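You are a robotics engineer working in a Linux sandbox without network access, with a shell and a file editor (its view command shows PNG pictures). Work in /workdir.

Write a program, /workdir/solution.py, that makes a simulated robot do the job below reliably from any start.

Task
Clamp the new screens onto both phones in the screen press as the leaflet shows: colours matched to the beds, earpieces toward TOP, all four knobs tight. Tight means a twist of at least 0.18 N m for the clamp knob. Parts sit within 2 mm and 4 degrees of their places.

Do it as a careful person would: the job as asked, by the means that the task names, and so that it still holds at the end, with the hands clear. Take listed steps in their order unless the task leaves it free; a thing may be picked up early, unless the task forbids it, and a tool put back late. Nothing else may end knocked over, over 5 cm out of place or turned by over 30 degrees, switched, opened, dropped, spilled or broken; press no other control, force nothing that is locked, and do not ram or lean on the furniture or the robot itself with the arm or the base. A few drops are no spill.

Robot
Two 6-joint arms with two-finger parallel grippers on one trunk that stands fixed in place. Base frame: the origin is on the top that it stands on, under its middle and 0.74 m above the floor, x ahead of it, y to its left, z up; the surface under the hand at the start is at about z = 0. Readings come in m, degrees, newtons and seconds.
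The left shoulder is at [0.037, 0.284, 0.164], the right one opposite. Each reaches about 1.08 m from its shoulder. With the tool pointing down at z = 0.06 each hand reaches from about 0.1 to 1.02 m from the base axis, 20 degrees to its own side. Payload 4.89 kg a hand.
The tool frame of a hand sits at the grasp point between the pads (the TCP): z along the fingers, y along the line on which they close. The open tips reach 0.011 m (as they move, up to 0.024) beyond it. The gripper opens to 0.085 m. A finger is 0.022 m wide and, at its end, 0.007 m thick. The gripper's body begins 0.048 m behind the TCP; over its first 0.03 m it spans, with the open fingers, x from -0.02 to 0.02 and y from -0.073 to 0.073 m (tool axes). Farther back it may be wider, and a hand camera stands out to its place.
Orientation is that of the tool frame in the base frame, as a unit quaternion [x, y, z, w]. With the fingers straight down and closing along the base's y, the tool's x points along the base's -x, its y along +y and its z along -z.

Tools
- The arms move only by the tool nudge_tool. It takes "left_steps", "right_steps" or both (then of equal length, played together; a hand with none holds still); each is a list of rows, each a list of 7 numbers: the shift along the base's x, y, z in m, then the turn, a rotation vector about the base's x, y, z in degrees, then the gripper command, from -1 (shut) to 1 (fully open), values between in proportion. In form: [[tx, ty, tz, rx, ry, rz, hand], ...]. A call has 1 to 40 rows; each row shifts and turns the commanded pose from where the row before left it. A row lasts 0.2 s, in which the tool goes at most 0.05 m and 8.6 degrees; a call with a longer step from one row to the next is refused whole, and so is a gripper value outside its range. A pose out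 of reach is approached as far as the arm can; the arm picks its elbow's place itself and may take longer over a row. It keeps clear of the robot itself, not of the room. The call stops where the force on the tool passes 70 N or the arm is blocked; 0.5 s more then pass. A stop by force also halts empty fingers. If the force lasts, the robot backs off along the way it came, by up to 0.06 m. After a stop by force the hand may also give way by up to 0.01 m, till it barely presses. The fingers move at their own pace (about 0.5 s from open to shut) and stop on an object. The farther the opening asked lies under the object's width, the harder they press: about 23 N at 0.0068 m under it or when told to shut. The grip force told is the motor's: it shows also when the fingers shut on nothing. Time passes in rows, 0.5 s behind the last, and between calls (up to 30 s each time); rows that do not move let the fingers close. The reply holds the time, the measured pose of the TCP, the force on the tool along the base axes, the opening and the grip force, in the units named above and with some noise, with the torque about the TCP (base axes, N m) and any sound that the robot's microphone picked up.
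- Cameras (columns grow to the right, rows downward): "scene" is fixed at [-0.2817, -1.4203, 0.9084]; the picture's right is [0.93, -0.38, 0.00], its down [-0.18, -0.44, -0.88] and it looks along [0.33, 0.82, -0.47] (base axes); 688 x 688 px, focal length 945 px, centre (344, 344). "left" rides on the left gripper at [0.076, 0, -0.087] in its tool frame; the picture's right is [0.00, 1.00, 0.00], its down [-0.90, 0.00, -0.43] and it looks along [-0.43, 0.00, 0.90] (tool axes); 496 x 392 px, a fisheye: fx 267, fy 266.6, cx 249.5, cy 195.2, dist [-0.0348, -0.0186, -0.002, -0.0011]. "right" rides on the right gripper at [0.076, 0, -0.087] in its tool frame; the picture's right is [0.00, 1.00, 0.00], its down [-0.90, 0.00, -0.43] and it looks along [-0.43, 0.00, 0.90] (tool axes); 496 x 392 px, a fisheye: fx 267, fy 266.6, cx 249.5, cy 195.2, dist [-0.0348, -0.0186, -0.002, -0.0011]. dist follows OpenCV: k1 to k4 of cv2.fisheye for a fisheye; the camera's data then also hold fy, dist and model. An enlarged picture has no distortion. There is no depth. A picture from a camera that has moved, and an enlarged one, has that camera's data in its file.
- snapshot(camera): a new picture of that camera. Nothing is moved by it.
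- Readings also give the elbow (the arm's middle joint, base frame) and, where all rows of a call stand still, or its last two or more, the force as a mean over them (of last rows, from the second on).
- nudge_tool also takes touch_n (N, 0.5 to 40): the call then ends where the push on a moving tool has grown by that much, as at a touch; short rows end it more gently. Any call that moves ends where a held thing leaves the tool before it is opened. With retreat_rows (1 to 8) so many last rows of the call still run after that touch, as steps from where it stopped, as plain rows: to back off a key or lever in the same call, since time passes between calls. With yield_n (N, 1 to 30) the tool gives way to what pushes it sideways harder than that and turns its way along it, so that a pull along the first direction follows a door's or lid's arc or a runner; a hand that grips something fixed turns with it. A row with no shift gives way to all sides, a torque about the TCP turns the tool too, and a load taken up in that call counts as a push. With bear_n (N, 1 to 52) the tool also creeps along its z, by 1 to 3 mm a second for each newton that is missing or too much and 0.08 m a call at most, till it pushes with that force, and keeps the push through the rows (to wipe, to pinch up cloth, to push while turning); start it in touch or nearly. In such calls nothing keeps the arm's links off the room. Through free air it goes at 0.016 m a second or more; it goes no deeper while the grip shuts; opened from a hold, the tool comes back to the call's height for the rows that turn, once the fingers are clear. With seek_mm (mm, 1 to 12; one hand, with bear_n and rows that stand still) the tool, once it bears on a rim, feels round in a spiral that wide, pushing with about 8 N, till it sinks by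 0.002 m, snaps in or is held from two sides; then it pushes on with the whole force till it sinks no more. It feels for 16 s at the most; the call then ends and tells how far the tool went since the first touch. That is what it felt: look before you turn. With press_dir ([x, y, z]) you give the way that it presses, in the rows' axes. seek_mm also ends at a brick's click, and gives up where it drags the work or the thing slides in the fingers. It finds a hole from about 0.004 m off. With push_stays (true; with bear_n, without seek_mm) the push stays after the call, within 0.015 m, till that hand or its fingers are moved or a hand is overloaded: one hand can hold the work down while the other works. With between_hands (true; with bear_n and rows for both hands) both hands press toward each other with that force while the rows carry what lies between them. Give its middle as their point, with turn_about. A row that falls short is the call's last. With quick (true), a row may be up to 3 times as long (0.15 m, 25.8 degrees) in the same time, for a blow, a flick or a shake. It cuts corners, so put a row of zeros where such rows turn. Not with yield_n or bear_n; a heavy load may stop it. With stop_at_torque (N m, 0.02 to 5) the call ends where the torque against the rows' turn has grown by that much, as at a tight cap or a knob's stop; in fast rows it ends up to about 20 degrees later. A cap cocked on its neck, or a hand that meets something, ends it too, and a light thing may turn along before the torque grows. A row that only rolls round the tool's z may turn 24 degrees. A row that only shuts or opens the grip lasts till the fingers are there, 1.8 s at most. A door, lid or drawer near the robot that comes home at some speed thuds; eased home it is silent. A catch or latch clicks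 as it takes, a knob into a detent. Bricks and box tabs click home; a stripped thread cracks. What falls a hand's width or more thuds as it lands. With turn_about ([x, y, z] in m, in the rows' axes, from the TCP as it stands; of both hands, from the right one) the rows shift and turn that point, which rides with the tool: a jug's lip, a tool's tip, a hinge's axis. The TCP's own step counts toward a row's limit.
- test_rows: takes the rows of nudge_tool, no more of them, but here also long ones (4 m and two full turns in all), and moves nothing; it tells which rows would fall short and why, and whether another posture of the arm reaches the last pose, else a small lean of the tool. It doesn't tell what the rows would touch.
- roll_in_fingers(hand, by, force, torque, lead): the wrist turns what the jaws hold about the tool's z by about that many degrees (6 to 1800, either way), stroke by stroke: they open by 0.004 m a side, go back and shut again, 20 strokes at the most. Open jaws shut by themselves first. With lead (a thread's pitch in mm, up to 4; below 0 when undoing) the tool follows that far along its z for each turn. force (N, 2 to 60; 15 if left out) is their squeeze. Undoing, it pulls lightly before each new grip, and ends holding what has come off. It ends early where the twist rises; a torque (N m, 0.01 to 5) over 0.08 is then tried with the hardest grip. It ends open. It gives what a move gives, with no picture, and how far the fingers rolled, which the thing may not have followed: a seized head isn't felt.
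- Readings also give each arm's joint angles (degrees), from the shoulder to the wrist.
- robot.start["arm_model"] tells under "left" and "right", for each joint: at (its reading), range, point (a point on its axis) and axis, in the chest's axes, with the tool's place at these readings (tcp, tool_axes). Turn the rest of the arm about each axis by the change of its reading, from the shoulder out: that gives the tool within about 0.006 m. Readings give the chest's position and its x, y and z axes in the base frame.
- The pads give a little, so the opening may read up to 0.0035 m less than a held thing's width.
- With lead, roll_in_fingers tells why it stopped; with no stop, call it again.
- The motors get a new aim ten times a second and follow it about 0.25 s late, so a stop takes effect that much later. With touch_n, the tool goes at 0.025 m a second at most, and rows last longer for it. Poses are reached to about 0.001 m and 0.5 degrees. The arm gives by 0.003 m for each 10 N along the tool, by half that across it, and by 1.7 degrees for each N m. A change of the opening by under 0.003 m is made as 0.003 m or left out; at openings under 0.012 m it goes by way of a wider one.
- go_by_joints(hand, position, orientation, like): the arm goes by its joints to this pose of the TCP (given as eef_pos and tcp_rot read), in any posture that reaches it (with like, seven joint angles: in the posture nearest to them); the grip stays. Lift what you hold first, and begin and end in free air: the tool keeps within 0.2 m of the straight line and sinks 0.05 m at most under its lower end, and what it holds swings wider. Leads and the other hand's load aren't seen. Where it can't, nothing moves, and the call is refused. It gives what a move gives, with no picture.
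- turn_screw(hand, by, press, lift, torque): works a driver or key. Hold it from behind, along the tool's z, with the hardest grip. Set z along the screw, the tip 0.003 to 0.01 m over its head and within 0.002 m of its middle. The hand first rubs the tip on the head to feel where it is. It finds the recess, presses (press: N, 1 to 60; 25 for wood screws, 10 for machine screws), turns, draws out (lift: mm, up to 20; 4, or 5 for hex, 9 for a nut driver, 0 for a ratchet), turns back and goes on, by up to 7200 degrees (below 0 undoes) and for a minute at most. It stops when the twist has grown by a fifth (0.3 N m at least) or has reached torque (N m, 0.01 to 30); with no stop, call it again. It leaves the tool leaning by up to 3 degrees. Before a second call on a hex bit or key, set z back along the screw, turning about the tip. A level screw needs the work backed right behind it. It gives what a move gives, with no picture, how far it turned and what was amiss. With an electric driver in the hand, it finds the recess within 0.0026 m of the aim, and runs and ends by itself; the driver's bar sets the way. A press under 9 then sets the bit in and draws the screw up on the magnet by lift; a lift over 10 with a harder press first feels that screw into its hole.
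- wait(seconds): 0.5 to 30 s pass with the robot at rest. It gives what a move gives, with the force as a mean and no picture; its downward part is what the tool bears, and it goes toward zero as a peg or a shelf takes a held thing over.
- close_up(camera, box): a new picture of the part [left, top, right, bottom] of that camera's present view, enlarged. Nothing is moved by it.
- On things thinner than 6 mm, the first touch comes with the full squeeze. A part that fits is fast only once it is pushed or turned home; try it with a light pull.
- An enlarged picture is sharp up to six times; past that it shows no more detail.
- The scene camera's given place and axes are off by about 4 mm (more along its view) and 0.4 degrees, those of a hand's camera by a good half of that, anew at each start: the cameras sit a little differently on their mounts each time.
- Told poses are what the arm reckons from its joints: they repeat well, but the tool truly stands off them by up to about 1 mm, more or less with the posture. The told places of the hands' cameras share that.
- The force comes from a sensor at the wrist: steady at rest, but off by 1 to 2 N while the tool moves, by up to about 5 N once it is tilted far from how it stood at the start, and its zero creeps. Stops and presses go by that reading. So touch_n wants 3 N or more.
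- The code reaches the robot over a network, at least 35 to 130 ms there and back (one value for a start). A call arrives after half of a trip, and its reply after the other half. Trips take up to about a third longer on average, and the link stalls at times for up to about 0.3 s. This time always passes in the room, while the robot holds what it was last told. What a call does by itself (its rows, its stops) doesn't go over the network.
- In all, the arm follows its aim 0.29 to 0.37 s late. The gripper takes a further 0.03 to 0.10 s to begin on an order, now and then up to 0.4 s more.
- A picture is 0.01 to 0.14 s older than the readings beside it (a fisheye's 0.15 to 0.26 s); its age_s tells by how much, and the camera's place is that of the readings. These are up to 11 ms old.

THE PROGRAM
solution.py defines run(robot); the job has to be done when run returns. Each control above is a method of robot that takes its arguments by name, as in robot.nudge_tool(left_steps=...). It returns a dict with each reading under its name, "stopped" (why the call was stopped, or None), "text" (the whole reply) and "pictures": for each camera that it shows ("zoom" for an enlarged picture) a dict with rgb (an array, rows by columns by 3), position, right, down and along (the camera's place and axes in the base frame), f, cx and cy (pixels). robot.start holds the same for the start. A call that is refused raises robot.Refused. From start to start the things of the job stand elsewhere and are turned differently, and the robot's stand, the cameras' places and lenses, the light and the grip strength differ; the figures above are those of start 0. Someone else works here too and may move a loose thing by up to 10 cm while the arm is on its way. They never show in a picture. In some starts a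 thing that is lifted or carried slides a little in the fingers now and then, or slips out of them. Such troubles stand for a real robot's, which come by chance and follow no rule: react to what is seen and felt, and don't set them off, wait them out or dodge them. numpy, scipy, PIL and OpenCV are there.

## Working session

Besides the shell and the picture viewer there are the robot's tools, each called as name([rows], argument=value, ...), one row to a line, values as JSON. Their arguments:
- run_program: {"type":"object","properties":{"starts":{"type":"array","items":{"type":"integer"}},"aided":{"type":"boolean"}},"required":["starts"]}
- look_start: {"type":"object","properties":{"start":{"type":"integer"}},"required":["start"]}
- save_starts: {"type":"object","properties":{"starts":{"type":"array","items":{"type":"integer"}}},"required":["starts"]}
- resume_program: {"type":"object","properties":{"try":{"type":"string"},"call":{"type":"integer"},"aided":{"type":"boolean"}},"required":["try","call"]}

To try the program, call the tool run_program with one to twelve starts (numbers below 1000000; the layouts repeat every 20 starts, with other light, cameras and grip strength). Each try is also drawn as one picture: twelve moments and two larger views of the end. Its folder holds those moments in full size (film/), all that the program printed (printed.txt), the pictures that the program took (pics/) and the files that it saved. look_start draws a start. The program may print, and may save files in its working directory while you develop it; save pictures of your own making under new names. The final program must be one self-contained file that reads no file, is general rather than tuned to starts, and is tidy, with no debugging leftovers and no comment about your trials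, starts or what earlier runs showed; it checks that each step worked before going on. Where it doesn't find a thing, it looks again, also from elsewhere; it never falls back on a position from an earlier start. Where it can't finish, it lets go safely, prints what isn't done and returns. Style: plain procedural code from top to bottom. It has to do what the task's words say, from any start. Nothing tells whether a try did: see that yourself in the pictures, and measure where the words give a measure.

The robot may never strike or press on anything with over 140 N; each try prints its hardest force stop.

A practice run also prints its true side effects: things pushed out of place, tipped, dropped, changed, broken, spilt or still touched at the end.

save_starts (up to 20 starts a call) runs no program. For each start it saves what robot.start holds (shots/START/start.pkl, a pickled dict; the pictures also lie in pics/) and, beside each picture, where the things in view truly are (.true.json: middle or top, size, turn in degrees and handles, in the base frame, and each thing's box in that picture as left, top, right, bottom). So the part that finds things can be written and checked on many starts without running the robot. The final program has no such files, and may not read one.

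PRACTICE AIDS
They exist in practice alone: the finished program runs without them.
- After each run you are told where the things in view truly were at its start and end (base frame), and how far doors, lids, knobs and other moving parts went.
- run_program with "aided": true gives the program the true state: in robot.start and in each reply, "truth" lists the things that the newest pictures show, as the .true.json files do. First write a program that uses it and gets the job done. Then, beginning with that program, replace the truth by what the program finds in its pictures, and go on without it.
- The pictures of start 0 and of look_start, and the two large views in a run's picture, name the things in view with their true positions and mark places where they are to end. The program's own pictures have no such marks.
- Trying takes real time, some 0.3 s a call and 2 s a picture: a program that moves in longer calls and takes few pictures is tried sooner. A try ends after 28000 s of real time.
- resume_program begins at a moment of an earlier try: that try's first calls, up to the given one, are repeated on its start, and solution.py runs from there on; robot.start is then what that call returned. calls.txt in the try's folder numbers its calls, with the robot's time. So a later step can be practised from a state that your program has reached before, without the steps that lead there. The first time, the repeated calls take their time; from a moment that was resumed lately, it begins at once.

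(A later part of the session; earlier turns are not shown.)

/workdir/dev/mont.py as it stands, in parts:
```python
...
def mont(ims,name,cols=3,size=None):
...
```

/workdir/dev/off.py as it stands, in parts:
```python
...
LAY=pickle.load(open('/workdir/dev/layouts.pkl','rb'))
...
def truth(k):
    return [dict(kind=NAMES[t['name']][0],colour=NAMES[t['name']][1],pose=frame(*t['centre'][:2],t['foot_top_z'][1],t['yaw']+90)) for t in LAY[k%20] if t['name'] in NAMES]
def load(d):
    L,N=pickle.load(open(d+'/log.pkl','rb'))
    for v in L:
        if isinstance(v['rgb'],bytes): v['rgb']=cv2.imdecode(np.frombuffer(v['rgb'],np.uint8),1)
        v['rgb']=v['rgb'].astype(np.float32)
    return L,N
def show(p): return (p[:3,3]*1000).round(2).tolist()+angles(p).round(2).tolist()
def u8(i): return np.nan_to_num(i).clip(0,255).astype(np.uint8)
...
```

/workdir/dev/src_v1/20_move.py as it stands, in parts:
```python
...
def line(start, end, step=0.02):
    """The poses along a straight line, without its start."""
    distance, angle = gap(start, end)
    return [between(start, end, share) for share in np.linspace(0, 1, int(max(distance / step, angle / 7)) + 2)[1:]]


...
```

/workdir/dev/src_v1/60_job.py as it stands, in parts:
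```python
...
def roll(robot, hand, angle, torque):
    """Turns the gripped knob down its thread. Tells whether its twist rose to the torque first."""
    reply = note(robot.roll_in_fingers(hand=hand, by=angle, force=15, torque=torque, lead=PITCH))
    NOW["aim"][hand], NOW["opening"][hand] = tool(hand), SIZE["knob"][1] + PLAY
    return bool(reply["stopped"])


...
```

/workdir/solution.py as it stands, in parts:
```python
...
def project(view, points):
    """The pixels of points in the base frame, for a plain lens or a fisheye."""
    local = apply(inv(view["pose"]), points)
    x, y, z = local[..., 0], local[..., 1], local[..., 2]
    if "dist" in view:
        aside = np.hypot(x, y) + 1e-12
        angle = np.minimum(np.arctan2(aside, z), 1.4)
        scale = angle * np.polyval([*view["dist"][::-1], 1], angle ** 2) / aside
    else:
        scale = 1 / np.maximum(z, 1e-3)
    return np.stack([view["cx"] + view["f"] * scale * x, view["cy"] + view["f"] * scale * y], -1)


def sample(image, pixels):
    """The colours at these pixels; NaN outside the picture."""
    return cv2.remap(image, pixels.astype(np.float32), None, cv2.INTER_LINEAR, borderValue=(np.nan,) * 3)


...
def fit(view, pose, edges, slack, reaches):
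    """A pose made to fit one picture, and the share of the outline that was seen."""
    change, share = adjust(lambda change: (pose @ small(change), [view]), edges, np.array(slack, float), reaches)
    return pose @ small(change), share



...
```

```bash
cd /workdir; cat > dev/src/10_head.py <<'E'
"""Clamp the new screens onto both phones in the screen press.

The hand cameras find the press, the parts and what is in the way. The parts are then stacked in
the leaflet's order: bodies, screens, pads, plates, bars, knobs. Each is measured where it lies,
in the fingers and in its place. Last, the knobs are tightened in turn.

Poses are 4 x 4 matrices in the base frame. A thing is a dict of kind, colour and pose. Its frame
lies in the middle of its top face, with x toward the earpiece. The beds' frame has x toward TOP.
"""
from functools import lru_cache
from itertools import product

import cv2
import numpy as np
from numpy.linalg import inv, norm
from scipy.fft import fft2, ifft2, next_fast_len
from scipy.ndimage import gaussian_filter1d, maximum_filter
from scipy.optimize import least_squares
from scipy.spatial.distance import cdist
from scipy.spatial.transform import Rotation

# The robot.
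HANDS = ("left", "right")
SIDE = {"left": 1, "right": -1}
OTHER = {"left": "right", "right": "left"}
SHOULDER_Z, UPPER_ARM, FOREARM = 0.164, 0.425, 0.392
WRIST_ASIDE, WRIST_OUT, WRIST_BACK = 0.134, 0.1, 0.242
FULL_OPEN = 0.085
DOWN = np.diag([-1.0, 1.0, -1.0, 1.0])

# The parts in the leaflet's order (length, width, thickness), and the press.
SIZE = {"body": (0.124, 0.057, 0.008), "screen": (0.124, 0.057, 0.003),
        "pad": (0.124, 0.057, 0.004), "plate": (0.124, 0.057, 0.006),
        "bar": (0.190, 0.016, 0.010), "knob": (0.028, 0.028, 0.020)}
SLABS = ("body", "screen", "pad", "plate")
DRUM_RADIUS, DRUM_HEIGHT, BOSS_RADIUS = 0.0137, 0.0125, 0.0065
PRESS_SIZE = (0.202, 0.194, 0.012)
BED_Y, BED_Z = 0.046, 0.016
PINS, PIN_TOP = ((0.0654, 0.015), (0.044, 0.032)), 0.0355
STUD_X, STUD_TOP = 0.084, 0.062
LEAFLET_WIDTH, LEAFLET_LENGTH, LEAFLET_SLOPE = 0.42, 0.30, 62
THREAD, PITCH = 0.0055, 1.0

# The heights at which a thing may come to lie: from the mat over the rests up to the stacks.
SUPPORTS = (0, 0.005, 0.011, 0.017, 0.024, 0.03, 0.037, 0.047)

# Handling: how far below a thing's top the finger tips grip it, how much wider than it they open,
# from how far back the hand looks at it, how far the hand lifts it and how far the tool may lean.
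GRIP_DEPTH = {"body": 0.0095, "screen": 0.0045, "pad": 0.0055, "plate": 0.0075, "bar": 0.008, "knob": 0.015}
PLAY, LOOK_BACK, LIFT, MOST_LEAN = 0.012, 0.07, 0.035, 51
KNOB_GRIP_Z, TORQUE = 0.056, 0.35

# The latest readings and what has been found out so far.
NOW = {}


# ---------------------------------------------------------------- geometry

def wrap(angle):
    return (angle + 180) % 360 - 180


def frame(x=0.0, y=0.0, z=0.0, yaw=0.0, pitch=0.0, roll=0.0):
    pose = np.eye(4)
    pose[:3, :3] = Rotation.from_euler("ZYX", [yaw, pitch, roll], degrees=True).as_matrix()
    pose[:3, 3] = x, y, z
    return pose


def small(change):
    """A pose from a shift in mm and a rotation vector in degrees."""
    pose = np.eye(4)
    pose[:3, :3] = Rotation.from_rotvec(change[3:6], degrees=True).as_matrix()
    pose[:3, 3] = np.asarray(change[:3]) / 1000
    return pose


def apply(pose, points):
    return np.asarray(points) @ pose[:3, :3].T + pose[:3, 3]


def angles(pose):
    return Rotation.from_matrix(pose[:3, :3]).as_euler("ZYX", degrees=True)


def bearing(vector):
    return np.degrees(np.arctan2(vector[1], vector[0]))


def tilt(pose):
    """The angle by which a pose's z axis is off the upright."""
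    return np.degrees(np.arccos(np.clip(pose[2, 2], -1, 1)))


def moved(pose, shift):
    pose = pose.copy()
    pose[:3, 3] += shift
    return pose


def raised(pose, height):
    return moved(pose, (0, 0, height))


def backed(pose, distance):
    """A tool's pose, drawn back along its fingers."""
    return moved(pose, -distance * pose[:3, 2])


def between(start, end, share):
    change = inv(start) @ end
    turn = Rotation.from_matrix(change[:3, :3]).as_rotvec(degrees=True)
    return start @ small(share * np.r_[1000 * change[:3, 3], turn])


def apart(a, b):
    """The level distance between two poses."""
    return norm(a[:2, 3] - b[:2, 3])


def gap(a, b):
    """The distance and the angle between two poses."""
    change = inv(a) @ b
    return norm(change[:3, 3]), np.degrees(Rotation.from_matrix(change[:3, :3]).magnitude())


def close(a, b, distance, angle):
    return all(np.less(gap(a, b), (distance, angle)))


def corners(pose, length, width, depth=0.0):
    """The corners of a box under a pose."""
    return apply(pose, list(product((-length / 2, length / 2), (-width / 2, width / 2), (0, -depth))))


def bottom(kind, pose):
    """The height of a thing's lowest point."""
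    points = apply(pose, edges_of(kind)[:, 0]) if kind == "knob" else corners(pose, *SIZE[kind])
    return points[:, 2].min()


def lying(kind, pose, support=0.0):
    """A thing's pose, moved up or down till the thing rests at this height."""
    return raised(pose, support - bottom(kind, pose))


def on_press(pose):
    return all(2 * np.abs((inv(NOW["press"]) @ pose)[:2, 3]) < PRESS_SIZE[:2])


def like(thing, things):
    return [other for other in things if (other["kind"], other["colour"]) == (thing["kind"], thing["colour"])]
E
cat > dev/src/30_vision.py <<'E'


# ---------------------------------------------------------------- outlines

def segment(start, end, spacing=0.003):
    """An outline is an array of short strokes, each a pair of points. These lie along a line."""
    span = np.subtract(end, start)
    points = np.linspace(start, end, int(norm(span) / spacing) + 2)
    return np.stack([points, points + 1e-4 * span / norm(span)], 1)


def rectangle(length, width, corner, x=0.0, y=0.0, z=0.0, spacing=0.003):
    a, b = length / 2, width / 2
    sides = [segment((corner - a, s * b, 0), (a - corner, s * b, 0), spacing) for s in (-1, 1)]
    ends = [segment((s * a, corner - b, 0), (s * a, b - corner, 0), spacing / 1.5) for s in (-1, 1)]
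    return np.vstack(sides + ends) + (x, y, z)


def circle(radius, x=0.0, z=0.0, count=22):
    turns = np.arange(count)[:, None] * 2 * np.pi / count + (0, 1e-4 / radius)
    return np.stack([radius * np.cos(turns), radius * np.sin(turns), 0 * turns], -1) + (x, 0, z)


@lru_cache
def edges_of(kind, colour=None):
    """All edges of a thing, in its frame; of the thin ones, those on top."""
    if kind == "beds":
        return np.vstack([rectangle(*size, 0.006, y=side * BED_Y, spacing=0.005)
                          for side in (-1, 1) for size in ((0.112, 0.048), (0.088, 0.034))])
    faces = (0, -SIZE[kind][2])
    if kind == "knob":
        return np.vstack([circle(DRUM_RADIUS, z=z, count=44) for z in (0, -DRUM_HEIGHT)]
                         + [circle(BOSS_RADIUS, z=z) for z in (-DRUM_HEIGHT, faces[1])])
    if kind == "bar":
        return np.vstack([rectangle(0.1892, 0.0152, 0.001, z=z, spacing=0.004) for z in faces]
                         + [circle(0.004, x, z) for x in (-STUD_X, STUD_X) for z in faces]
                         + [segment((x, y, -0.002), (x, y, -0.008)) for x in (-0.0946, 0.0946) for y in (-0.0076, 0.0076)])
    edges = [rectangle(0.124, 0.057, 0.009)]
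    if kind == "body":
        edges += [rectangle(0.009, 0.038, 0.002, -0.0495), rectangle(0.058, 0.038, 0.002, -0.010),
                  rectangle(0.1167, 0.0498, 0.008, spacing=0.006), rectangle(0.1183, 0.0512, 0.008, spacing=0.006)]
    if kind == "screen":
        edges += [rectangle(0.009, 0.013, 0.0015, 0.0425, -0.0185, spacing=0.001)]
    if kind == "screen" and colour == "white":
        edges += [rectangle(0.098, 0.051, 0.003, -0.001, spacing=0.005)]
    return np.vstack(edges)


def outline(thing, view):
    """The edges of a thing that a camera sees, in the thing's frame."""
    kind, edges = thing["kind"], edges_of(thing["kind"], thing["colour"])
    if kind not in ("bar", "knob"):
        return edges
    eye, thickness = (inv(thing["pose"]) @ view["pose"])[:3, 3], SIZE[kind][2]
    if kind == "knob":
        aside = np.cross(eye, (0, 0, 1)) / (norm(eye[:2]) + 1e-9)
        flanks = ((DRUM_RADIUS, -0.001, 0.001 - DRUM_HEIGHT), (BOSS_RADIUS, -0.001 - DRUM_HEIGHT, 0.001 - thickness))
        edges = np.vstack([edges] + [segment((0, 0, high), (0, 0, low), 0.002) + side * radius * aside
                                     for radius, high, low in flanks for side in (-1, 1)])
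    rays = (eye - edges[:, 0]) / norm(eye - edges[:, 0], axis=1)[:, None]
    x, y, z = (edges[:, 0] + rays * np.arange(0.001, 0.03, 0.001)[:, None, None]).T
    if kind == "knob":
        inside = np.hypot(x, y) < np.where(z > -DRUM_HEIGHT, DRUM_RADIUS, BOSS_RADIUS) - 0.0002
    else:
        inside = (np.abs(x) < 0.0945) & (np.abs(y) < 0.0076)
    hidden = (inside & (z < 0) & (z > -thickness)).any(1)
    end_on = np.abs((rays * (edges[:, 1] - edges[:, 0])).sum(1)) > 0.9e-4
    return edges[~hidden & ~end_on]


# ---------------------------------------------------------------- finding outlines in pictures

def project(view, points):
    """The pixels of points in the base frame, for a plain lens or a fisheye."""
    local = apply(inv(view["pose"]), points)
    x, y, z = local[..., 0], local[..., 1], local[..., 2]
    if "dist" in view:
        aside = np.hypot(x, y) + 1e-12
        angle = np.minimum(np.arctan2(aside, z), 1.4)
        scale = angle * np.polyval([*view["dist"][::-1], 1], angle ** 2) / aside
    else:
        scale = 1 / np.maximum(z, 1e-3)
    return np.stack([view["cx"] + view["f"] * scale * x, view["cy"] + view["f"] * scale * y], -1)


def sample(image, pixels):
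    """The colours at these pixels; NaN outside the picture."""
    return cv2.remap(image, pixels.astype(np.float32), None, cv2.INTER_LINEAR, borderValue=(np.nan,) * 3)


def square(middle, half, step):
    """A grid of cells on a level plane round a pose: its first cell's position, its step and its width in cells."""
    return middle[:3, 3] - (half, half, 0), step, next_fast_len(int(2 * half / step))


def flatten(view, grid):
    """A picture as it lies on a grid."""
    origin, step, count = grid
    rows, columns = np.indices((count, count))
    points = origin + step * np.dstack([columns, rows, 0 * rows])
    blur = max(0.5, 0.4 * step * view["f"] / norm(points.mean((0, 1)) - view["pose"][:3, 3]))
    return sample(cv2.GaussianBlur(view["rgb"], (0, 0), blur), project(view, points))


def edge_spectrum(image):
    """The spectrum of an image's edges, each with its direction and little of its contrast."""
    dy, dx = np.gradient(image, axis=(0, 1))
    xx, yy, xy = (dx * dx).sum(2), (dy * dy).sum(2), (dx * dy).sum(2)
    field = np.nan_to_num(np.dstack([yy - xx, -2 * xy]) / (xx + yy + 25)[..., None])
    return fft2(cv2.GaussianBlur(field, (0, 0), 0.8) @ np.array([1, 1j], np.complex64))


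def match(spectrum, edges, step):
    """How well a flat outline follows an image's edges, for each shift by rows and columns."""
    columns, rows, _ = np.rint(edges[:, 0] / step).astype(int).T % len(spectrum)
    template = np.zeros_like(spectrum)
    np.add.at(template, (rows, columns), np.exp(2j * np.angle((edges[:, 1] - edges[:, 0]) @ (1, 1j, 0))))
    return ifft2(spectrum * fft2(template).conj()).real / len(edges)


def peaks(scores, grid, yaws, least):
    """The peaks in some score maps on a grid, one map for each yaw: (score, pose), best first."""
    origin, step, _ = grid
    best, turn = np.max(scores, 0), np.argmax(scores, 0)
    cells = np.argwhere((best >= least) & (best == maximum_filter(best, int(0.02 / step))))
    found = [(best[row, column], frame(*origin + (column * step, row * step, 0), yaws[turn[row, column]]))
             for row, column in cells]
    return sorted(found, key=lambda place: -place[0])


def search(image, grid, edges, yaws, least):
    """The places in a flattened picture where an outline follows its edges."""
    spectrum = edge_spectrum(image)
    return peaks([match(spectrum, apply(frame(yaw=yaw), edges), grid[1]) for yaw in yaws], grid, yaws, least)


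def align(views, thing, guesses):
    """Shifts each guess at a thing's pose, level and by up to 25 mm, to where all pictures bear it out best."""
    step, cells, spectra, found = 0.0015, 17, {}, []
    for guess in guesses:
        level = round(guess[2, 3] / 0.006) * 0.006
        grid = square(frame(*guesses[0][:2, 3], level), SIZE[thing["kind"]][0] / 2 + 0.035, step)
        if level not in spectra:
            spectra[level] = [edge_spectrum(flatten(view, grid)) for view in views]
        scores = 0
        for view, spectrum in zip(views, spectra[level]):
            eye = view["pose"][:3, 3]
            rays = apply(guess, outline(dict(thing, pose=guess), view)) - eye
            scores += match(spectrum, eye + rays * (level - eye[2]) / rays[..., 2:] - grid[0], step) * np.sqrt(len(rays))
        window = np.roll(scores, (cells, cells), (0, 1))[:2 * cells + 1, :2 * cells + 1]
        row, column = np.unravel_index(window.argmax(), window.shape)
        found.append((window.max(), moved(guess, step * np.array([column - cells, row - cells, 0]))))
    return found


def find_edges(view, strokes, reach):
    """For each stroke: whether it is in the picture and whether an edge lies within reach across it,
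    that edge's pixel and its normal in mm a pixel."""
    pixels, ahead = project(view, strokes).transpose(1, 0, 2)
    normal = (ahead - pixels)[:, ::-1] * (1, -1) / norm(ahead - pixels, axis=1)[:, None]
    scale = view["f"] / max(apply(inv(view["pose"]), strokes)[..., 2].mean(), 0.05)
    count = int(8 * reach * scale) + 8
    offsets = np.arange(-count - 24, count + 25) / 8
    profile = sample(view["rgb"], pixels[:, None] + normal[:, None] * offsets[:, None])
    slope = 8 * np.nan_to_num(norm(gaussian_filter1d(profile, 7, axis=1, order=1), axis=2))[:, 24:-24]
    offsets = offsets[24:-24]
    crest = (slope[:, 1:-1] > slope[:, :-2]) & (slope[:, 1:-1] >= slope[:, 2:]) & (slope[:, :-2] * slope[:, 2:] > 0)
    merit = slope[:, 1:-1] * crest * (1 - 0.7 * (offsets[1:-1] / offsets[-1]) ** 2)
    pixels = pixels + normal * offsets[1:-1][merit.argmax(1), None]
    return np.isfinite(profile[:, count + 24, 0]), merit.max(1) > 3, pixels, 1000 * normal / scale


def adjust(model, thing, slack, reaches):
    """Fits a thing's outline to pictures. model turns a vector, of which slack gives the likely size, into
    the thing's pose and the views. Gives the vector, and how many strokes were found and how many missed."""
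    def misfit(values):
        pose, views = model(values)
        return np.concatenate([((project(view, apply(pose, strokes[:, 0])) - pixels) * normal).sum(1)[good]
                               for view, strokes, (_, good, pixels, normal) in zip(views, outlines, found)])

    def cost(values):
        miss = misfit(values) / (250 * reach)
        return np.r_[np.sign(miss) * np.sqrt(np.log1p(miss ** 2)) * 0.4, values / slack]

    values = np.zeros(len(slack))
    for reach in reaches:
        pose, views = model(values)
        outlines = [outline(dict(thing, pose=pose), view) for view in views]
        found = [find_edges(view, apply(pose, strokes), reach) for view, strokes in zip(views, outlines)]
        values = least_squares(cost, values, x_scale=slack, max_nfev=15).x
    hits = np.sum(np.abs(misfit(values)) < 500 * reaches[-1])
    return values, hits, sum(max(shown.sum(), len(shown) / 2) for shown, *_ in found) - hits


def measure(views, thing, guesses, slack):
    """A thing's pose, from guesses of which the first is the likeliest; None if the pictures don't show it."""
    likeliest, *others = align(views, thing, guesses)
    fits = []
    for _, start in [likeliest] + sorted(others, key=lambda place: -place[0])[:5]:
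        def model(values):
            return moved(small(values) @ moved(start, -start[:3, 3]), start[:3, 3]), views

        values, hits, misses = adjust(model, thing, np.array(slack, float), (0.003, 0.0015, 0.001))
        fits.append((hits * (1 if fits else 1.04) - misses, hits / (hits + misses), model(values)[0]))
    _, share, pose = max(fits, key=lambda fit: fit[0])
    return pose if share > 0.6 else None
E
cat > dev/src/40_find.py <<'E'


# ---------------------------------------------------------------- telling things apart

RED, GREEN, BLUE = (1, -1, 0), (-1, 2, -1), (-1, 0, 1)
YELLOW, COOL = (1, 1, -2), (-2, 1, 1)


def patch(view, pose, x, y, length, width):
    """The colours on a rectangle in a thing's frame, one to a row."""
    xs, ys = np.meshgrid(x + np.linspace(-0.5, 0.5, 9) * length, y + np.linspace(-0.5, 0.5, 9) * width)
    return sample(view["rgb"], project(view, apply(pose, np.stack([xs, ys, 0 * xs], -1)))).reshape(-1, 3)


def hue_of(colours, hue):
    """How far colours lean toward a hue, whatever their brightness."""
    return colours @ np.array(hue) / (colours.sum(-1) + 10)


def tint(colours, hue, percentile=50):
    return np.percentile(hue_of(colours, hue), percentile)


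def identify_slab(view, pose):
    """Which of the phone-sized parts lies at a pose, turned so that x points to its earpiece; or None."""
    face, middle = patch(view, pose, 0, 0, 0.11, 0.045), patch(view, pose, -0.01, 0, 0.04, 0.03)
    if tint(face, RED, 15) > 0.14:
        return dict(kind="pad", colour=None, pose=pose)
    if not abs(tint(middle, COOL)) < 0.22:
        return None
    for turned in (pose, pose @ frame(yaw=180)):
        blue_strip = tint(patch(view, turned, -0.0495, 0, 0.012, 0.03), BLUE, 75) - tint(middle, BLUE)
        yellow_strip = tint(patch(view, turned, 0.017, 0, 0.01, 0.03), YELLOW, 85) - tint(middle, YELLOW)
        if blue_strip > 0.06 and yellow_strip > 0.1:
            rim = np.median([patch(view, turned, -0.01, side * 0.022, 0.05, 0.001) for side in (-1, 1)])
            return dict(kind="body", colour="white" if rim > 1.1 * np.median(middle) else "black", pose=turned)
        label, beside = (tint(patch(view, turned, 0.0425, y, 0.007, 0.01), GREEN, 60) for y in (-0.0185, 0.0185))
        if label > 0.1 and label - beside > 0.1:
            ends = min(np.median(patch(view, turned, x, 0, 0.004, 0.036)) for x in (-0.057, 0.057))
            white = ends > max(110, 1.6 * np.percentile(patch(view, turned, 0, 0, 0.09, 0.04).mean(1), 10))
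            return dict(kind="screen", colour="white" if white else "black", pose=turned)
    dark, light = np.percentile(face.mean(1), (5, 95))
    if dark > max(90, 0.5 * light) and abs(tint(face, COOL)) < 0.13:
        return dict(kind="plate", colour=None, pose=pose)
    return None


def is_bar(view, pose):
    """Whether a pose has brass along it, and none beside it or beyond its ends."""
    core = frame(*apply(pose, (0, 0, -SIZE["bar"][2] / 2)), *angles(pose)[:2])
    halves = [patch(view, core, x, 0, 0.07, 0.004) for x in (-0.04, 0.04)]
    around = [patch(view, core, 0, y, 0.15, 0.004) for y in (-0.022, 0.022)]
    around += [patch(view, core, x, 0, 0.015, 0.004) for x in (-0.118, 0.118)]
    brass = np.min([tint(half, YELLOW, 75) for half in halves])
    return brass > 0.15 and tint(np.vstack(halves), RED) < 0.15 and not any(tint(area, YELLOW) > brass - 0.08 for area in around)


def identify(view, kind, pose):
    """What lies at a pose that has this kind's shape; or None."""
    if kind in SLABS:
        return identify_slab(view, pose)
    return dict(kind=kind, colour=None, pose=pose) if kind == "knob" or is_bar(view, pose) else None


def spot_shapes(view, kind, grid, least):
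    """The places in a picture that have this kind's shape, with its top near a grid: (score, pose), best first."""
    image = flatten(view, grid)
    if kind != "knob":
        shape = edges_of("pad") if kind in SLABS else rectangle(0.19, 0.014, 0.001)
        return search(image, grid, shape, range(0, 180, 4 if kind in SLABS else 2), least)
    grey = (np.abs(hue_of(image, COOL)) < 0.13) & (image.mean(2) < 150) | np.isnan(image[..., 0])
    radius = grid[1] * np.hypot(*np.mgrid[-10:11, -10:11])
    core, ring = radius < 0.011, (radius > 0.022) & (radius < 0.029)
    return peaks([cv2.filter2D(grey.astype(float), -1, core / core.sum() - ring / ring.sum())], grid, [0], least)


def distinct(things, distance):
    """Those of some things that don't lie close to one before them."""
    kept = []
    for thing in things:
        if all(apart(thing["pose"], other["pose"]) > distance for other in kept):
            kept.append(thing)
    return kept


def find_things(views):
    """The loose things in some survey pictures, as most of these have them; the best attested first."""
    sightings = []
    for view, (kind, top) in product(views, (("pad", 0.016), ("bar", 0.01), ("knob", 0.014))):
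        places = spot_shapes(view, kind, square(raised(view["aim"], top), 0.36, 0.003), 0.6)
        named = [dict(thing, score=score) for score, pose in places if (thing := identify(view, kind, pose))]
        sightings += distinct(named, 0.4 * SIZE[kind][0])
    for thing in sightings:
        thing["votes"] = sum(seen["score"] ** 4 for seen in like(thing, sightings) if apart(seen["pose"], thing["pose"]) < 0.015)
    return distinct(sorted(sightings, key=lambda thing: -thing["votes"] - thing["score"]), 0.027)


def postures(kind, aslant):
    """The ways in which a thing may lie, from a level pose that is about right."""
    if kind == "knob":
        return [frame(), frame(pitch=180)] + [frame(yaw=yaw, pitch=pitch) for yaw in range(0, 360, 15) for pitch in (46, 87)]
    if kind == "bar":
        ways = ((-3, -1.5, 0, 1.5, 3), (0, -4, 4, -9, 9, -15, 15) if aslant else (0,), (0, 90))
    elif aslant:
        ways = ((-3, 0, 3, 177, 180, 183), (0, -7, 7, -15, 15, -25, 25), (0, -12, 12, -25, 25))
    else:
        ways = ((-4, -2, 0, 2, 4), (0,), (0,))
    return [frame(0, 0, 0, *way) for way in product(*ways)]


def examine(views, thing, aslant=False):
    """A thing that should lie about at its pose, as some pictures show it; None if it isn't there."""
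    kind, expected = thing["kind"], thing["pose"]
    level = frame(*expected[:3, 3], 0 if kind == "knob" else bearing(expected[:, 0]))
    guesses = [lying(kind, level @ posture, support) for posture in postures(kind, aslant) for support in SUPPORTS]
    pose = measure(views, thing, [expected] + guesses, (5, 5, 3, 3, 3, 5))
    if pose is None:
        return None
    if kind == "knob" and abs(tilt(pose) - 90) > 78:
        pose = frame(*pose[:3, 3], pitch=180 * (tilt(pose) > 90))
    return next(iter(like(thing, filter(None, (identify(view, kind, pose) for view in views)))), None)


def find_near(views, part, spot):
    """A part of this sort that isn't known yet, however it lies, in pictures of a spot; or None."""
    kind, rough = part["kind"], []
    for view, support in product(views, SUPPORTS[::2]):
        for score, pose in spot_shapes(view, kind, square(frame(*spot[:2, 3], support + 0.008), 0.28, 0.003), 0.35):
            named = like(part, filter(None, [identify(view, kind, pose)]))
            rough.append(dict(part, pose=pose, score=score + 0.5 * len(named) - apart(pose, spot)))
    for thing in distinct(sorted(rough, key=lambda thing: -thing["score"]), 0.02)[:14]:
        seen = examine(views, thing, aslant=True)
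        if seen and all(apart(seen["pose"], known["pose"]) > 0.012 for known in like(part, NOW["loose"] + NOW["placed"])):
            return seen
    return None


def find_beds(views):
    """The rough pose of the press's beds, but for which end is TOP; or None."""
    found = []
    for view in views:
        grid = square(raised(view["aim"], BED_Z), 0.36, 0.003)
        found += search(flatten(view, grid), grid, edges_of("beds"), range(-90, 90, 4), 0.7)
    return max(found, key=lambda place: place[0])[1] if found else None


def find_mat(views):
    """Where the bare green mat shows: a mask and its grid."""
    mat, grid = 0, square(frame(0.35, 0.05), 0.8, 0.004)
    for view in views:
        image = flatten(view, grid)
        green = (hue_of(image, GREEN) > 0.135) & (image.mean(2) > 45)
        mat = mat | cv2.morphologyEx(green.astype(np.uint8), cv2.MORPH_OPEN, np.ones((4, 4)))
    return mat, grid


def find_room(mat, grid):
    """From the mat's outline: the x of the back wall, the y of the left wall and the leaflet's foot."""
    origin, step, _ = grid
    back, left = origin[:2] + step * np.array([np.flatnonzero(mat.sum(axis) > 0.15 / step)[-1] for axis in (0, 1)])
    ends = (-LEAFLET_WIDTH / 2, LEAFLET_WIDTH / 2)
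    foot = np.vstack([segment(*((0, y, 0) for y in ends), 0.0053)] + [segment((0.002, y, 0), (0.06, y, 0), 0.002) for y in ends])
    found = search(255 * mat[..., None].astype(np.float32), grid, foot, range(-20, 21), 0.5)
    return back, left, next((pose for _, pose in found if back - 0.4 < pose[0, 3] < back - 0.1), None)


def read_beds(view, beds):
    """The pose of the beds with x toward their TOP mark, and the side on which the white bed lies."""
    def unevenness(end):
        return sum(patch(view, beds, end * 0.0505, side * BED_Y, 0.005, 0.016).mean(1).std() for side in (-1, 1))

    if unevenness(-1) > unevenness(1):
        beds = beds @ frame(yaw=180)
    return beds, max((-1, 1), key=lambda side: np.median(patch(view, beds, 0, side * BED_Y, 0.08, 0.028)))
E
cat > dev/t4.py <<'E'
from off import *
import off
from multiprocessing import Pool
def one(d):
    k=int(d.split('start')[1]); L,N=load(d); T=truth(k); t0=time.time()
    if k<100:
        for v in L: v['aim']=frame(*(v['tool']@DOWN@frame(0.095))[:2,3])
    else:
        L=L[:next(i for i,v in enumerate(L) if 'aim' not in v)]
    th=find_things(L); pr=find_beds(L); back,left,lf=find_room(*find_mat(L))
    NOW['press']=pr
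    s=''; low=9
    for t in T:
        f=min(th,key=lambda f:apart(f['pose'],t['pose']))
        d_=apart(f['pose'],t['pose']); a=wrap(angles(f['pose'])[0]-angles(t['pose'])[0])
        if t['kind'] not in('body','screen'): a=(a+90)%180-90
        if t['kind']=='knob': a=0
        if d_>0.008 or abs(a)>3 or (f['kind'],f['colour'])!=(t['kind'],t['colour']) or f['votes']<0.5: s+=f" [{t['kind']} {t['colour']} {t['pose'][:2,3]} d={d_*1000:.0f} a={a:.0f} {f['kind']} {f['colour']} v={f['votes']:.1f}]"
        f['used']=1
        if t['kind']=='knob': low=min(low,f['votes'])
    lt=[t for t in LAY[k%20] if 'leaflet' in t['name']][0]
    lp=frame(*lt['centre'][:2],0,lt['yaw']+90)@frame(-0.0965)
    def onleaf(f):
        x,y=(inv(lp)@f['pose'])[:2,3]; return x>0 and abs(y)<0.21
    return f"{k} {time.time()-t0:.0f}s lowknob {low:.1f} {s} EXTRA "+' '.join(f"{f['kind']}({f['pose'][0,3]:.2f},{f['pose'][1,3]:.2f},v{f['votes']:.1f})" for f in th if 'used' not in f and not onleaf(f) and not on_press(f['pose']) and f['votes']>0.3)+f" | leaf {None if lf is None else np.round(show(inv(lp)@lf)[:4])} {back:.3f} {left:.3f}"
ds=sys.argv[1:] or sorted(glob.glob('runs/01[34]_start*'))+sorted(glob.glob('runs/019*'))
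with Pool(2) as p:
    for r in p.imap(one,ds): print(r,flush=True)
E
python3 --version; time python3 dev/t4.py
```

```text
Python 3.13.15
20 10s lowknob 2.4  EXTRA knob(0.33,-0.06,v5.5) knob(0.32,-0.13,v1.6) knob(0.02,0.03,v1.2) knob(0.33,-0.03,v1.4) knob(0.45,-0.59,v1.3) knob(0.26,-0.02,v1.1) knob(0.23,-0.14,v1.3) knob(0.25,0.43,v1.0) knob(-0.03,-0.15,v1.1) knob(0.45,-0.70,v0.8) knob(0.03,-0.02,v0.9) knob(0.23,-0.03,v1.0) knob(-0.04,-0.10,v0.9) knob(0.71,-0.48,v0.7) knob(-0.01,0.27,v0.7) knob(0.74,-0.31,v0.6) knob(-0.03,0.12,v0.6) knob(0.37,0.73,v0.6) knob(-0.01,-0.25,v0.5) knob(0.29,-0.16,v0.4) knob(0.74,-0.35,v0.4) knob(-0.03,0.22,v0.4) bar(0.35,-0.47,v0.3) knob(-0.11,-0.28,v0.4) knob(0.26,-0.16,v0.4) knob(0.11,0.17,v0.4) knob(0.24,-0.07,v0.4) knob(-0.03,0.18,v0.4) knob(0.60,-0.56,v0.3) knob(0.12,-0.56,v0.3) | leaf [12.  9.  0.  0.] 0.754 0.746
21 10s lowknob 2.9  [plate None [ 0.436 -0.117] d=8 a=2 plate None v=9.6] EXTRA knob(0.33,-0.05,v5.2) knob(0.39,-0.07,v1.8) knob(0.33,-0.11,v1.7) knob(0.22,-0.03,v1.6) knob(0.14,0.27,v1.3) knob(0.46,-0.07,v1.3) knob(-0.02,0.16,v1.2) knob(0.31,-0.15,v1.2) knob(0.42,-0.07,v1.2) knob(0.09,0.03,v1.0) knob(0.45,-0.67,v0.9) knob(-0.02,0.13,v1.0) knob(-0.02,0.22,v0.9) knob(0.32,-0.02,v0.9) knob(0.06,0.22,v0.8) knob(0.71,-0.47,v0.7) knob(0.23,0.39,v0.8) knob(0.23,-0.06,v0.8) knob(0.44,-0.59,v0.8) knob(0.30,-0.11,v0.8) knob(0.52,0.14,v0.7) knob(0.72,-0.29,v0.6) knob(0.09,0.01,v0.5) knob(0.65,0.42,v0.6) knob(0.01,-0.04,v0.4) knob(-0.02,-0.13,v0.6) bar(0.61,-0.47,v0.4) knob(0.34,-0.54,v0.6) knob(0.57,-0.04,v0.5) bar(0.54,-0.47,v0.4) knob(0.62,0.41,v0.4) knob(0.04,0.03,v0.5) knob(0.24,-0.21,v0.4) knob(0.53,0.19,v0.5) knob(0.78,0.44,v0.4) knob(0.23,0.07,v0.3) bar(0.20,-0.48,v0.3) knob(0.26,-0.11,v0.5) bar(0.51,-0.47,v0.3) bar(0.41,-0.48,v0.3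) knob(0.26,-0.02,v0.4) knob(0.58,-0.56,v0.3) knob(0.35,-0.59,v0.3) knob(0.12,-0.56,v0.3) screen(0.10,0.33,v0.3) | leaf [4. 8. 0. 0.] 0.750 0.750
22 9s lowknob 2.9  EXTRA knob(0.30,-0.13,v4.3) knob(0.19,0.20,v3.1) knob(0.29,-0.20,v2.9) knob(0.19,-0.20,v2.8) knob(0.26,0.30,v1.9) knob(0.18,0.27,v1.7) knob(0.30,-0.10,v1.7) knob(0.03,0.03,v1.4) knob(0.27,-0.23,v1.2) knob(0.03,-0.03,v1.1) knob(0.20,-0.23,v0.9) knob(-0.01,0.25,v0.6) knob(0.28,0.64,v0.7) knob(-0.03,0.12,v0.6) knob(-0.11,-0.28,v0.5) bar(0.18,-0.58,v0.4) knob(0.18,0.30,v0.6) knob(0.24,0.64,v0.4) knob(0.33,0.64,v0.4) knob(0.10,0.18,v0.5) knob(0.74,-0.33,v0.4) knob(0.74,0.49,v0.5) knob(0.40,0.63,v0.3) knob(0.36,0.63,v0.3) knob(0.18,0.63,v0.4) knob(-0.03,0.17,v0.4) knob(0.25,-0.57,v0.4) knob(0.74,-0.20,v0.3) knob(0.45,-0.70,v0.3) knob(-0.11,0.27,v0.3) knob(0.74,0.44,v0.3) | leaf [6. 7. 0. 1.] 0.754 0.646
23 8s lowknob 0.3  [bar None [0.484 0.367] d=167 a=-72 knob None v=0.2] [screen black [ 0.08  -0.258] d=9 a=-2 screen black v=2.3] [knob None [0.354 0.379] d=161 a=0 plate None v=7.6] [knob None [0.285 0.494] d=205 a=0 knob None v=0.3] EXTRA knob(0.15,-0.19,v3.5) knob(0.31,0.18,v3.5) knob(0.15,0.16,v2.9) knob(0.35,0.17,v2.5) knob(0.13,-0.25,v2.0) knob(-0.04,-0.02,v1.4) knob(0.15,-0.17,v1.2) knob(0.01,-0.04,v0.8) knob(0.03,0.03,v0.8) knob(0.08,-0.37,v0.8) knob(0.34,-0.75,v0.7) knob(0.58,-0.57,v0.6) knob(0.09,-0.20,v0.5) knob(0.10,0.18,v0.6) knob(0.06,-0.24,v0.5) knob(0.66,0.28,v0.5) knob(0.26,-0.25,v0.6) knob(-0.13,-0.02,v0.5) knob(-0.09,0.27,v0.6) knob(-0.01,-0.24,v0.4) knob(0.02,-0.27,v0.5) knob(0.23,0.25,v0.4) knob(-0.11,0.03,v0.3) knob(0.20,0.19,v0.3) knob(0.11,-0.57,v0.3) knob(-0.13,-0.14,v0.3) knob(-0.13,0.10,v0.3) | leaf [5. 3. 0. 0.] 0.650 0.594
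24 9s lowknob 5.0  [knob None [ 0.502 -0.266] d=10 a=0 knob None v=11.0] EXTRA knob(0.26,-0.09,v5.0) knob(0.20,0.24,v2.4) knob(0.25,-0.06,v2.0) knob(0.17,-0.19,v1.8) knob(0.16,-0.16,v1.6) knob(0.26,0.35,v1.5) knob(0.26,-0.16,v1.5) knob(0.02,0.03,v1.3) knob(0.34,0.68,v1.2) knob(0.40,-0.73,v1.0) screen(0.35,-0.73,v0.9) knob(0.37,0.68,v1.0) knob(0.26,0.68,v0.8) knob(0.19,0.31,v0.7) knob(0.21,0.68,v0.7) knob(0.39,-0.65,v0.7) knob(0.21,-0.52,v0.8) knob(0.03,-0.03,v0.7) knob(-0.09,-0.21,v0.7) knob(0.45,0.68,v0.5) knob(-0.09,0.16,v0.5) knob(0.37,-0.52,v0.6) knob(0.30,0.68,v0.5) knob(0.18,0.68,v0.5) knob(0.60,-0.52,v0.6) knob(-0.09,-0.12,v0.5) knob(-0.01,0.05,v0.4) knob(-0.09,0.20,v0.4) knob(0.17,-0.11,v0.3) knob(0.42,-0.52,v0.4) knob(0.28,-0.52,v0.4) knob(0.53,-0.52,v0.4) knob(0.57,-0.52,v0.4) knob(-0.01,-0.27,v0.3) knob(0.19,0.34,v0.4) knob(0.42,0.68,v0.4) knob(0.09,0.19,v0.4) knob(0.18,-0.52,v0.4) knob(0.30,-0.60,v0.4) knob(0.18,0.75,v0.4) knob(0.48,-0.52,v0.4) knob(0.12,-0.52,v0.4) knob(0.60,-0.58,v0.3) knob(0.40,-0.60,v0.3) knob(0.17,-0.07,v0.3) | leaf [4. 3. 0. 0.] 0.698 0.702
25 8s lowknob 2.3  [body white [0.235 0.238] d=6 a=-12 knob None v=4.6] EXTRA knob(0.29,-0.08,v5.9) knob(0.30,-0.05,v3.0) knob(0.19,-0.52,v1.5) knob(0.40,-0.11,v1.4) knob(0.36,-0.11,v1.3) knob(0.19,-0.05,v1.3) knob(0.23,-0.52,v1.3) knob(0.19,0.33,v1.2) knob(0.57,-0.52,v1.2) knob(0.19,-0.18,v1.1) knob(0.13,-0.52,v1.0) knob(0.25,0.34,v1.1) knob(0.21,0.20,v0.9) knob(0.30,-0.17,v0.9) knob(0.56,0.32,v1.0) knob(0.28,-0.15,v0.8) knob(0.19,-0.15,v0.8) knob(0.32,-0.52,v0.9) knob(-0.08,-0.20,v0.9) knob(-0.08,-0.13,v0.9) knob(-0.08,0.14,v0.9) knob(0.58,-0.20,v0.7) knob(0.20,-0.09,v0.9) knob(-0.08,-0.09,v0.8) knob(-0.08,0.17,v0.8) knob(0.49,-0.52,v0.7) knob(-0.08,0.07,v0.7) knob(0.52,-0.52,v0.7) knob(0.01,-0.04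,v0.5) knob(-0.09,0.21,v0.7) knob(-0.01,0.60,v0.5) knob(-0.08,-0.16,v0.6) knob(0.42,0.68,v0.6) knob(0.29,-0.52,v0.6) screen(0.34,-0.73,v0.5) knob(0.30,0.68,v0.5) knob(0.41,-0.52,v0.5) knob(0.16,0.68,v0.5) plate(0.75,0.34,v0.5) knob(0.68,0.44,v0.6) knob(0.48,0.03,v0.5) knob(0.69,-0.48,v0.6) knob(0.23,-0.10,v0.5) knob(0.22,-0.04,v0.6) knob(0.46,0.44,v0.5) knob(0.35,-0.52,v0.5) knob(0.40,-0.74,v0.4) knob(-0.10,-0.28,v0.5) knob(0.30,-0.64,v0.5) knob(0.34,-0.64,v0.5) knob(0.68,0.41,v0.3) knob(0.48,0.68,v0.4) knob(0.60,-0.52,v0.3) knob(0.68,-0.44,v0.3) knob(0.37,0.68,v0.4) knob(-0.01,-0.25,v0.3) knob(0.44,-0.11,v0.3) knob(-0.08,0.11,v0.3) knob(0.23,0.68,v0.3) knob(-0.08,-0.06,v0.3) | leaf [ 7.  4.  0. -0.] 0.702 0.698
26 11s lowknob 2.9  EXTRA knob(0.30,-0.05,v3.9) knob(0.19,-0.13,v2.5) knob(0.03,-0.03,v1.9) knob(0.28,-0.13,v1.7) knob(0.03,0.03,v1.5) knob(0.25,0.28,v1.4) knob(0.08,-0.37,v1.0) knob(0.29,0.39,v1.2) knob(-0.01,-0.29,v0.7) knob(0.58,-0.57,v0.8) knob(0.56,-0.48,v1.0) knob(0.20,-0.02,v0.9) knob(0.22,0.38,v0.9) knob(0.74,0.48,v0.7) knob(0.03,-0.44,v0.6) knob(0.53,-0.48,v0.8) knob(0.49,-0.48,v0.8) knob(-0.01,0.28,v0.6) knob(0.45,-0.69,v0.6) knob(0.35,-0.69,v0.6) knob(0.12,-0.40,v0.6) knob(0.78,0.49,v0.6) knob(0.10,0.20,v0.6) knob(-0.05,-0.44,v0.5) knob(-0.01,-0.04,v0.5) knob(0.23,0.35,v0.6) knob(-0.11,0.05,v0.5) knob(-0.04,-0.01,v0.4) knob(0.45,-0.59,v0.5) knob(0.71,-0.48,v0.5) plate(-0.06,-0.17,v0.5) knob(0.59,-0.48,v0.5) knob(0.02,-0.27,v0.5) knob(-0.04,-0.38,v0.3) knob(0.43,-0.48,v0.5) knob(0.13,0.03,v0.4) knob(0.39,-0.69,v0.4) knob(0.62,-0.07,v0.4) knob(0.44,-0.75,v0.4) knob(0.10,-0.57,v0.4) knob(0.58,-0.05,v0.3) knob(0.34,-0.75,v0.4) knob(0.74,-0.31,v0.3) knob(0.62,-0.48,v0.3) knob(0.23,-0.02,v0.3) | leaf [8. 6. 0. 0.] 0.754 0.750
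27 9s lowknob 3.4  [screen black [ 0.274 -0.205] d=9 a=2 screen black v=3.3] [knob None [ 0.346 -0.368] d=9 a=0 knob None v=8.0] EXTRA knob(0.15,-0.34,v8.8) knob(0.33,-0.13,v5.3) knob(0.29,-0.23,v1.9) knob(0.32,-0.19,v1.6) knob(0.22,-0.19,v0.7) knob(0.36,-0.57,v0.8) knob(0.25,0.63,v0.7) knob(0.52,-0.57,v0.6) knob(0.31,0.63,v0.7) knob(0.61,0.27,v0.7) knob(0.28,-0.57,v0.7) knob(0.23,-0.57,v0.7) knob(0.35,-0.70,v0.6) knob(0.22,-0.13,v0.6) knob(0.45,-0.64,v0.6) knob(0.71,0.29,v0.5) knob(0.41,-0.57,v0.5) knob(0.03,0.03,v0.6) knob(0.18,-0.57,v0.6) knob(0.48,-0.57,v0.5) knob(0.37,0.63,v0.7) knob(0.44,-0.71,v0.6) knob(0.27,0.63,v0.5) knob(0.34,-0.64,v0.5) knob(0.45,0.63,v0.5) knob(0.40,0.63,v0.5) knob(0.58,-0.16,v0.5) knob(-0.01,0.25,v0.4) knob(0.19,0.63,v0.4) knob(0.09,0.18,v0.5) knob(-0.01,-0.25,v0.3) knob(0.73,-0.31,v0.4) knob(0.52,0.63,v0.3) knob(0.23,-0.10,v0.4) knob(-0.03,-0.13,v0.4) knob(0.55,0.63,v0.4) knob(0.39,-0.70,v0.3) knob(0.21,0.32,v0.3) knob(0.15,-0.57,v0.3) knob(0.73,-0.22,v0.3) | leaf [10. -2.  0. -1.] 0.754 0.650multiprocessing.pool.RemoteTraceback: 
"""
Traceback (most recent call last):
  File "/workdir/dev/t4.py", line 21, in one
    lt=[t for t in LAY[k%20] if 'leaflet' in t['name']][0]
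       ~~~~~~~~~~~~~~~~~~~~~~~~~~~~~~~~~~~~~~~~~~~~~~~~^^^
IndexError: list index out of range
"""

The above exception was the direct cause of the following exception:

Traceback (most recent call last):
  File "/workdir/dev/t4.py", line 28, in <module>
    for r in p.imap(one,ds): print(r,flush=True)
             ~~~~~~^^^^^^^^
IndexError: list index out of range

real	0m46.941s
user	1m17.102s
sys	0m3.030s
```

```bash
cd /workdir; python3 - <<'E'
p='dev/src/40_find.py'; s=open(p).read()
old=s[s.index('def identify(view, kind, pose):'):s.index('def spot_shapes')]
new='''def is_knob(view, pose):
    """Whether a small dark spot has the green mat or a blue rest all round it."""
    around = sample(view["rgb"], project(view, apply(pose, circle(0.026, count=32))))
    return tint(around, COOL, 10) > max(0.1, tint(patch(view, pose, 0, 0, 0.014, 0.014), COOL) + 0.08)


def identify(view, kind, pose):
    """What lies at a pose that has this kind's shape; or None."""
    if kind in SLABS:
        return identify_slab(view, pose)
    return dict(kind=kind, colour=None, pose=pose) if (is_bar if kind == "bar" else is_knob)(view, pose) else None


'''
s=s.replace(old,new)
s=s.replace('''    if kind == "knob" and abs(tilt(pose) - 90) > 78:
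        pose = frame(*pose[:3, 3], pitch=180 * (tilt(pose) > 90))
''','''    if kind == "knob":
        return dict(thing, pose=pose if 12 < tilt(pose) < 168 else frame(*pose[:3, 3], pitch=180 * (tilt(pose) > 90)))
''')
open(p,'w').write(s)
p='dev/t4.py'; s=open(p).read()
s=s.replace("""    lt=[t for t in LAY[k%20] if 'leaflet' in t['name']][0]
    lp=frame(*lt['centre'][:2],0,lt['yaw']+90)@frame(-0.0965)
""","""    lt=[t for t in LAY[k%20] if 'leaflet' in t['name']]
    lp=frame(*lt[0]['centre'][:2],0,lt[0]['yaw']+90)@frame(-0.0965) if lt else lf
""").replace("d_>0.008","d_>0.011").replace("f['votes']>0.3","f['votes']>0.6")
open(p,'w').write(s)
E
time python3 dev/t4.py | cut -c1-330
```

```text
20 9s lowknob 2.4  EXTRA  | leaf [12.  9.  0.  0.] 0.754 0.746
21 9s lowknob 2.9  EXTRA  | leaf [4. 8. 0. 0.] 0.750 0.750
22 8s lowknob 2.7  EXTRA  | leaf [6. 7. 0. 1.] 0.754 0.646
23 9s lowknob 3.4  [bar None [0.484 0.367] d=205 a=-80 plate None v=7.6] [knob None [0.354 0.379] d=161 a=0 plate None v=7.6] [knob None [0.285 0.494] d=271 a=0 screen white v=3.4] EXTRA  | leaf [5. 3. 0. 0.] 0.650 0.594
24 8s lowknob 5.0  EXTRA screen(0.35,-0.73,v0.9) | leaf [4. 3. 0. 0.] 0.698 0.702
25 9s lowknob 2.3  EXTRA  | leaf [ 7.  4.  0. -0.] 0.702 0.698
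26 8s lowknob 2.9  EXTRA  | leaf [8. 6. 0. 0.] 0.754 0.750
27 7s lowknob 3.0  EXTRA knob(0.15,-0.34,v8.3) | leaf [10. -2.  0. -1.] 0.754 0.650
28 8s lowknob 1.2  EXTRA  | leaf [ 0.  0.  0. -0.] 0.754 0.758
29 9s lowknob 6.0  EXTRA  | leaf [3. 0. 0. 0.] 0.698 0.594
30 8s lowknob 3.0  EXTRA  | leaf [7. 5. 0. 0.] 0.742 0.738
31 8s lowknob 3.0  EXTRA  | leaf [6. 8. 0. 0.] 0.746 0.742
32 8s lowknob 0.6  [knob None [-0.001 -0.251] d=144 a=0 screen black v=2.1] EXTRA  | leaf [ 3.  8.  0. -0.] 0.598 0.642
33 8s lowknob 4.0  EXTRA  | leaf [ 8.  1.  0. -0.] 0.750 0.738
34 8s lowknob 3.0  EXTRA  | leaf [6. 2. 0. 0.] 0.746 0.742
35 8s lowknob 2.0  [bar None [0.473 0.631] d=4 a=1 bar None v=0.4] EXTRA  | leaf [8. 2. 0. 0.] 0.746 0.742
36 7s lowknob 0.8  EXTRA  | leaf [ 7.  3.  0. -0.] 0.750 0.746
37 7s lowknob 1.9  [bar None [ 0.281 -0.318] d=2 a=0 bar None v=0.5] EXTRA  | leaf [9. 6. 0. 0.] 0.746 0.738
38 7s lowknob 4.7  EXTRA  | leaf [ 7.  2.  0. -0.] 0.698 0.690
39 7s lowknob 3.0  EXTRA  | leaf [6. 3. 0. 1.] 0.742 0.546multiprocessing.pool.RemoteTraceback: 
"""
Traceback (most recent call last):
  File "/workdir/dev/t4.py", line 10, in one
    th=find_things(L); pr=find_beds(L); back,left,lf=find_room(*find_mat(L))
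                                                     ~~~~~~~~~^^^^^^^^^^^^^^
  File "/workdir/dev/src/40_find.py", line 166, in find_room
    back, left = origin[:2] + step * np.array([np.flatnonzero(mat.sum(axis) > 0.15 / step)[-1] for axis in (0, 1)])
                                                              ^^^^^^^
AttributeError: 'int' object has no attribute 'sum'
"""

The above exception was the direct cause of the following exception:

Traceback (most recent call last):
  File "/workdir/dev/t4.py", line 28, in <module>
    for r in p.imap(one,ds): print(r,flush=True)
             ~~~~~~^^^^^^^^
AttributeError: 'int' object has no attribute 'sum'

real	1m23.687s
user	2m28.482s
sys	0m6.193s
```

```bash
cd /workdir; python3 - <<'E'
p='dev/t4.py'; s=open(p).read()
s=s.replace("""    if k<100:
        for v in L: v['aim']=frame(*(v['tool']@DOWN@frame(0.095))[:2,3])
    else:
        L=L[:next(i for i,v in enumerate(L) if 'aim' not in v)]
""","""    if k>=100: L=L[:next(i for i,v in enumerate(L) if v['tag']!='survey')]
    for v in L: v['aim']=frame(*(v['tool']@DOWN@frame(0.095))[:2,3])
""").replace("if t['kind']=='knob': low","if t['kind']==KIND: low").replace("def one","KIND='bar'\ndef one").replace('lowknob','low')
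open(p,'w').write(s)
E
sed -i 's/rectangle(0.19, 0.014, 0.001)/rectangle(0.19, 0.0155, 0.001)/' dev/src/40_find.py
python3 dev/t4.py runs/019* runs/014_start3[2567] runs/013_start2[38]| cut -c1-330
```

```text
101 8s low 1.2  EXTRA  | leaf [7. 0. 0. 0.] 0.746 0.750
103 7s low 1.1  [knob None [ 0.224 -0.421] d=74 a=0 bar None v=1.1] [knob None [ 0.386 -0.359] d=148 a=0 bar None v=1.1] EXTRA  | leaf [5. 7. 0. 0.] 0.650 0.598
106 7s low 1.6  EXTRA bar(0.21,-0.47,v0.7) | leaf [8. 2. 0. 1.] 0.746 0.742
112 7s low 1.3  [knob None [0.145 0.516] d=1 a=0 knob None v=0.3] EXTRA  | leaf [7. 8. 0. 1.] 0.606 0.646
32 7s low 1.4  [knob None [-0.001 -0.251] d=144 a=0 screen black v=2.1] EXTRA  | leaf [ 3.  8.  0. -0.] 0.598 0.642
35 7s low 0.4  [bar None [0.473 0.631] d=4 a=1 bar None v=0.4] EXTRA  | leaf [8. 2. 0. 0.] 0.746 0.742
36 7s low 2.4  EXTRA  | leaf [ 7.  3.  0. -0.] 0.750 0.746
37 7s low 0.5  EXTRA  | leaf [9. 6. 0. 0.] 0.746 0.738
23 8s low 1.7  [bar None [0.484 0.367] d=205 a=-80 plate None v=7.6] [knob None [0.354 0.379] d=161 a=0 plate None v=7.6] [knob None [0.285 0.494] d=271 a=0 screen white v=3.4] EXTRA  | leaf [5. 3. 0. 0.] 0.650 0.594
28 8s low 2.2  EXTRA  | leaf [ 0.  0.  0. -0.] 0.754 0.758
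```

```bash
cd /workdir; cat > dev/t12.py <<'E'
from off import *
ims=[]
for d,pts in (('019_start103',[(0.224,-0.421),(0.386,-0.359)]),('019_start112',[(0.145,0.516),(-0.001,-0.251)]),('014_start35',[(0.473,0.631)]),('014_start37',[(0.281,-0.318)])):
    L,N=load('runs/'+d)
    if '019' in d: L=L[:next(i for i,v in enumerate(L) if v['tag']!='survey')]
    print(d,len(L),[ (v['hand'][0],)+tuple(v['tool'][:2,3].round(2).tolist()) for v in L][::2])
    for p in pts:
        g=square(frame(*p,0.014),0.12,0.0015); row=[]
        for v in L:
            im=flatten(v,g)
            if np.isfinite(im[80,80,0]): row.append(u8(im))
        row=(row+[np.zeros((160,160,3),np.uint8)]*9)[:9]; ims+=row
mont(ims,'m12',9)
E
python3 dev/t12.py
```

```text
019_start103 16 [('l', 0.35, 0.09), ('l', 0.35, 0.09), ('l', 0.35, 0.35), ('l', 0.35, 0.35), ('r', 0.35, -0.01), ('r', 0.35, -0.01), ('r', 0.35, -0.27), ('r', 0.35, -0.27)]
019_start112 16 [('l', 0.35, 0.09), ('l', 0.35, 0.09), ('l', 0.35, 0.35), ('l', 0.35, 0.35), ('r', 0.35, -0.01), ('r', 0.35, -0.01), ('r', 0.35, -0.27), ('r', 0.35, -0.27)]
014_start35 16 [('l', 0.36, 0.34), ('l', 0.36, 0.34), ('l', 0.34, 0.1), ('l', 0.34, 0.1), ('r', 0.36, -0.27), ('r', 0.36, -0.27), ('r', 0.34, 0.0), ('r', 0.34, 0.0)]
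014_start37 16 [('l', 0.36, 0.34), ('l', 0.36, 0.34), ('l', 0.34, 0.1), ('l', 0.34, 0.1), ('r', 0.36, -0.27), ('r', 0.36, -0.27), ('r', 0.34, 0.0), ('r', 0.34, 0.0)]
```

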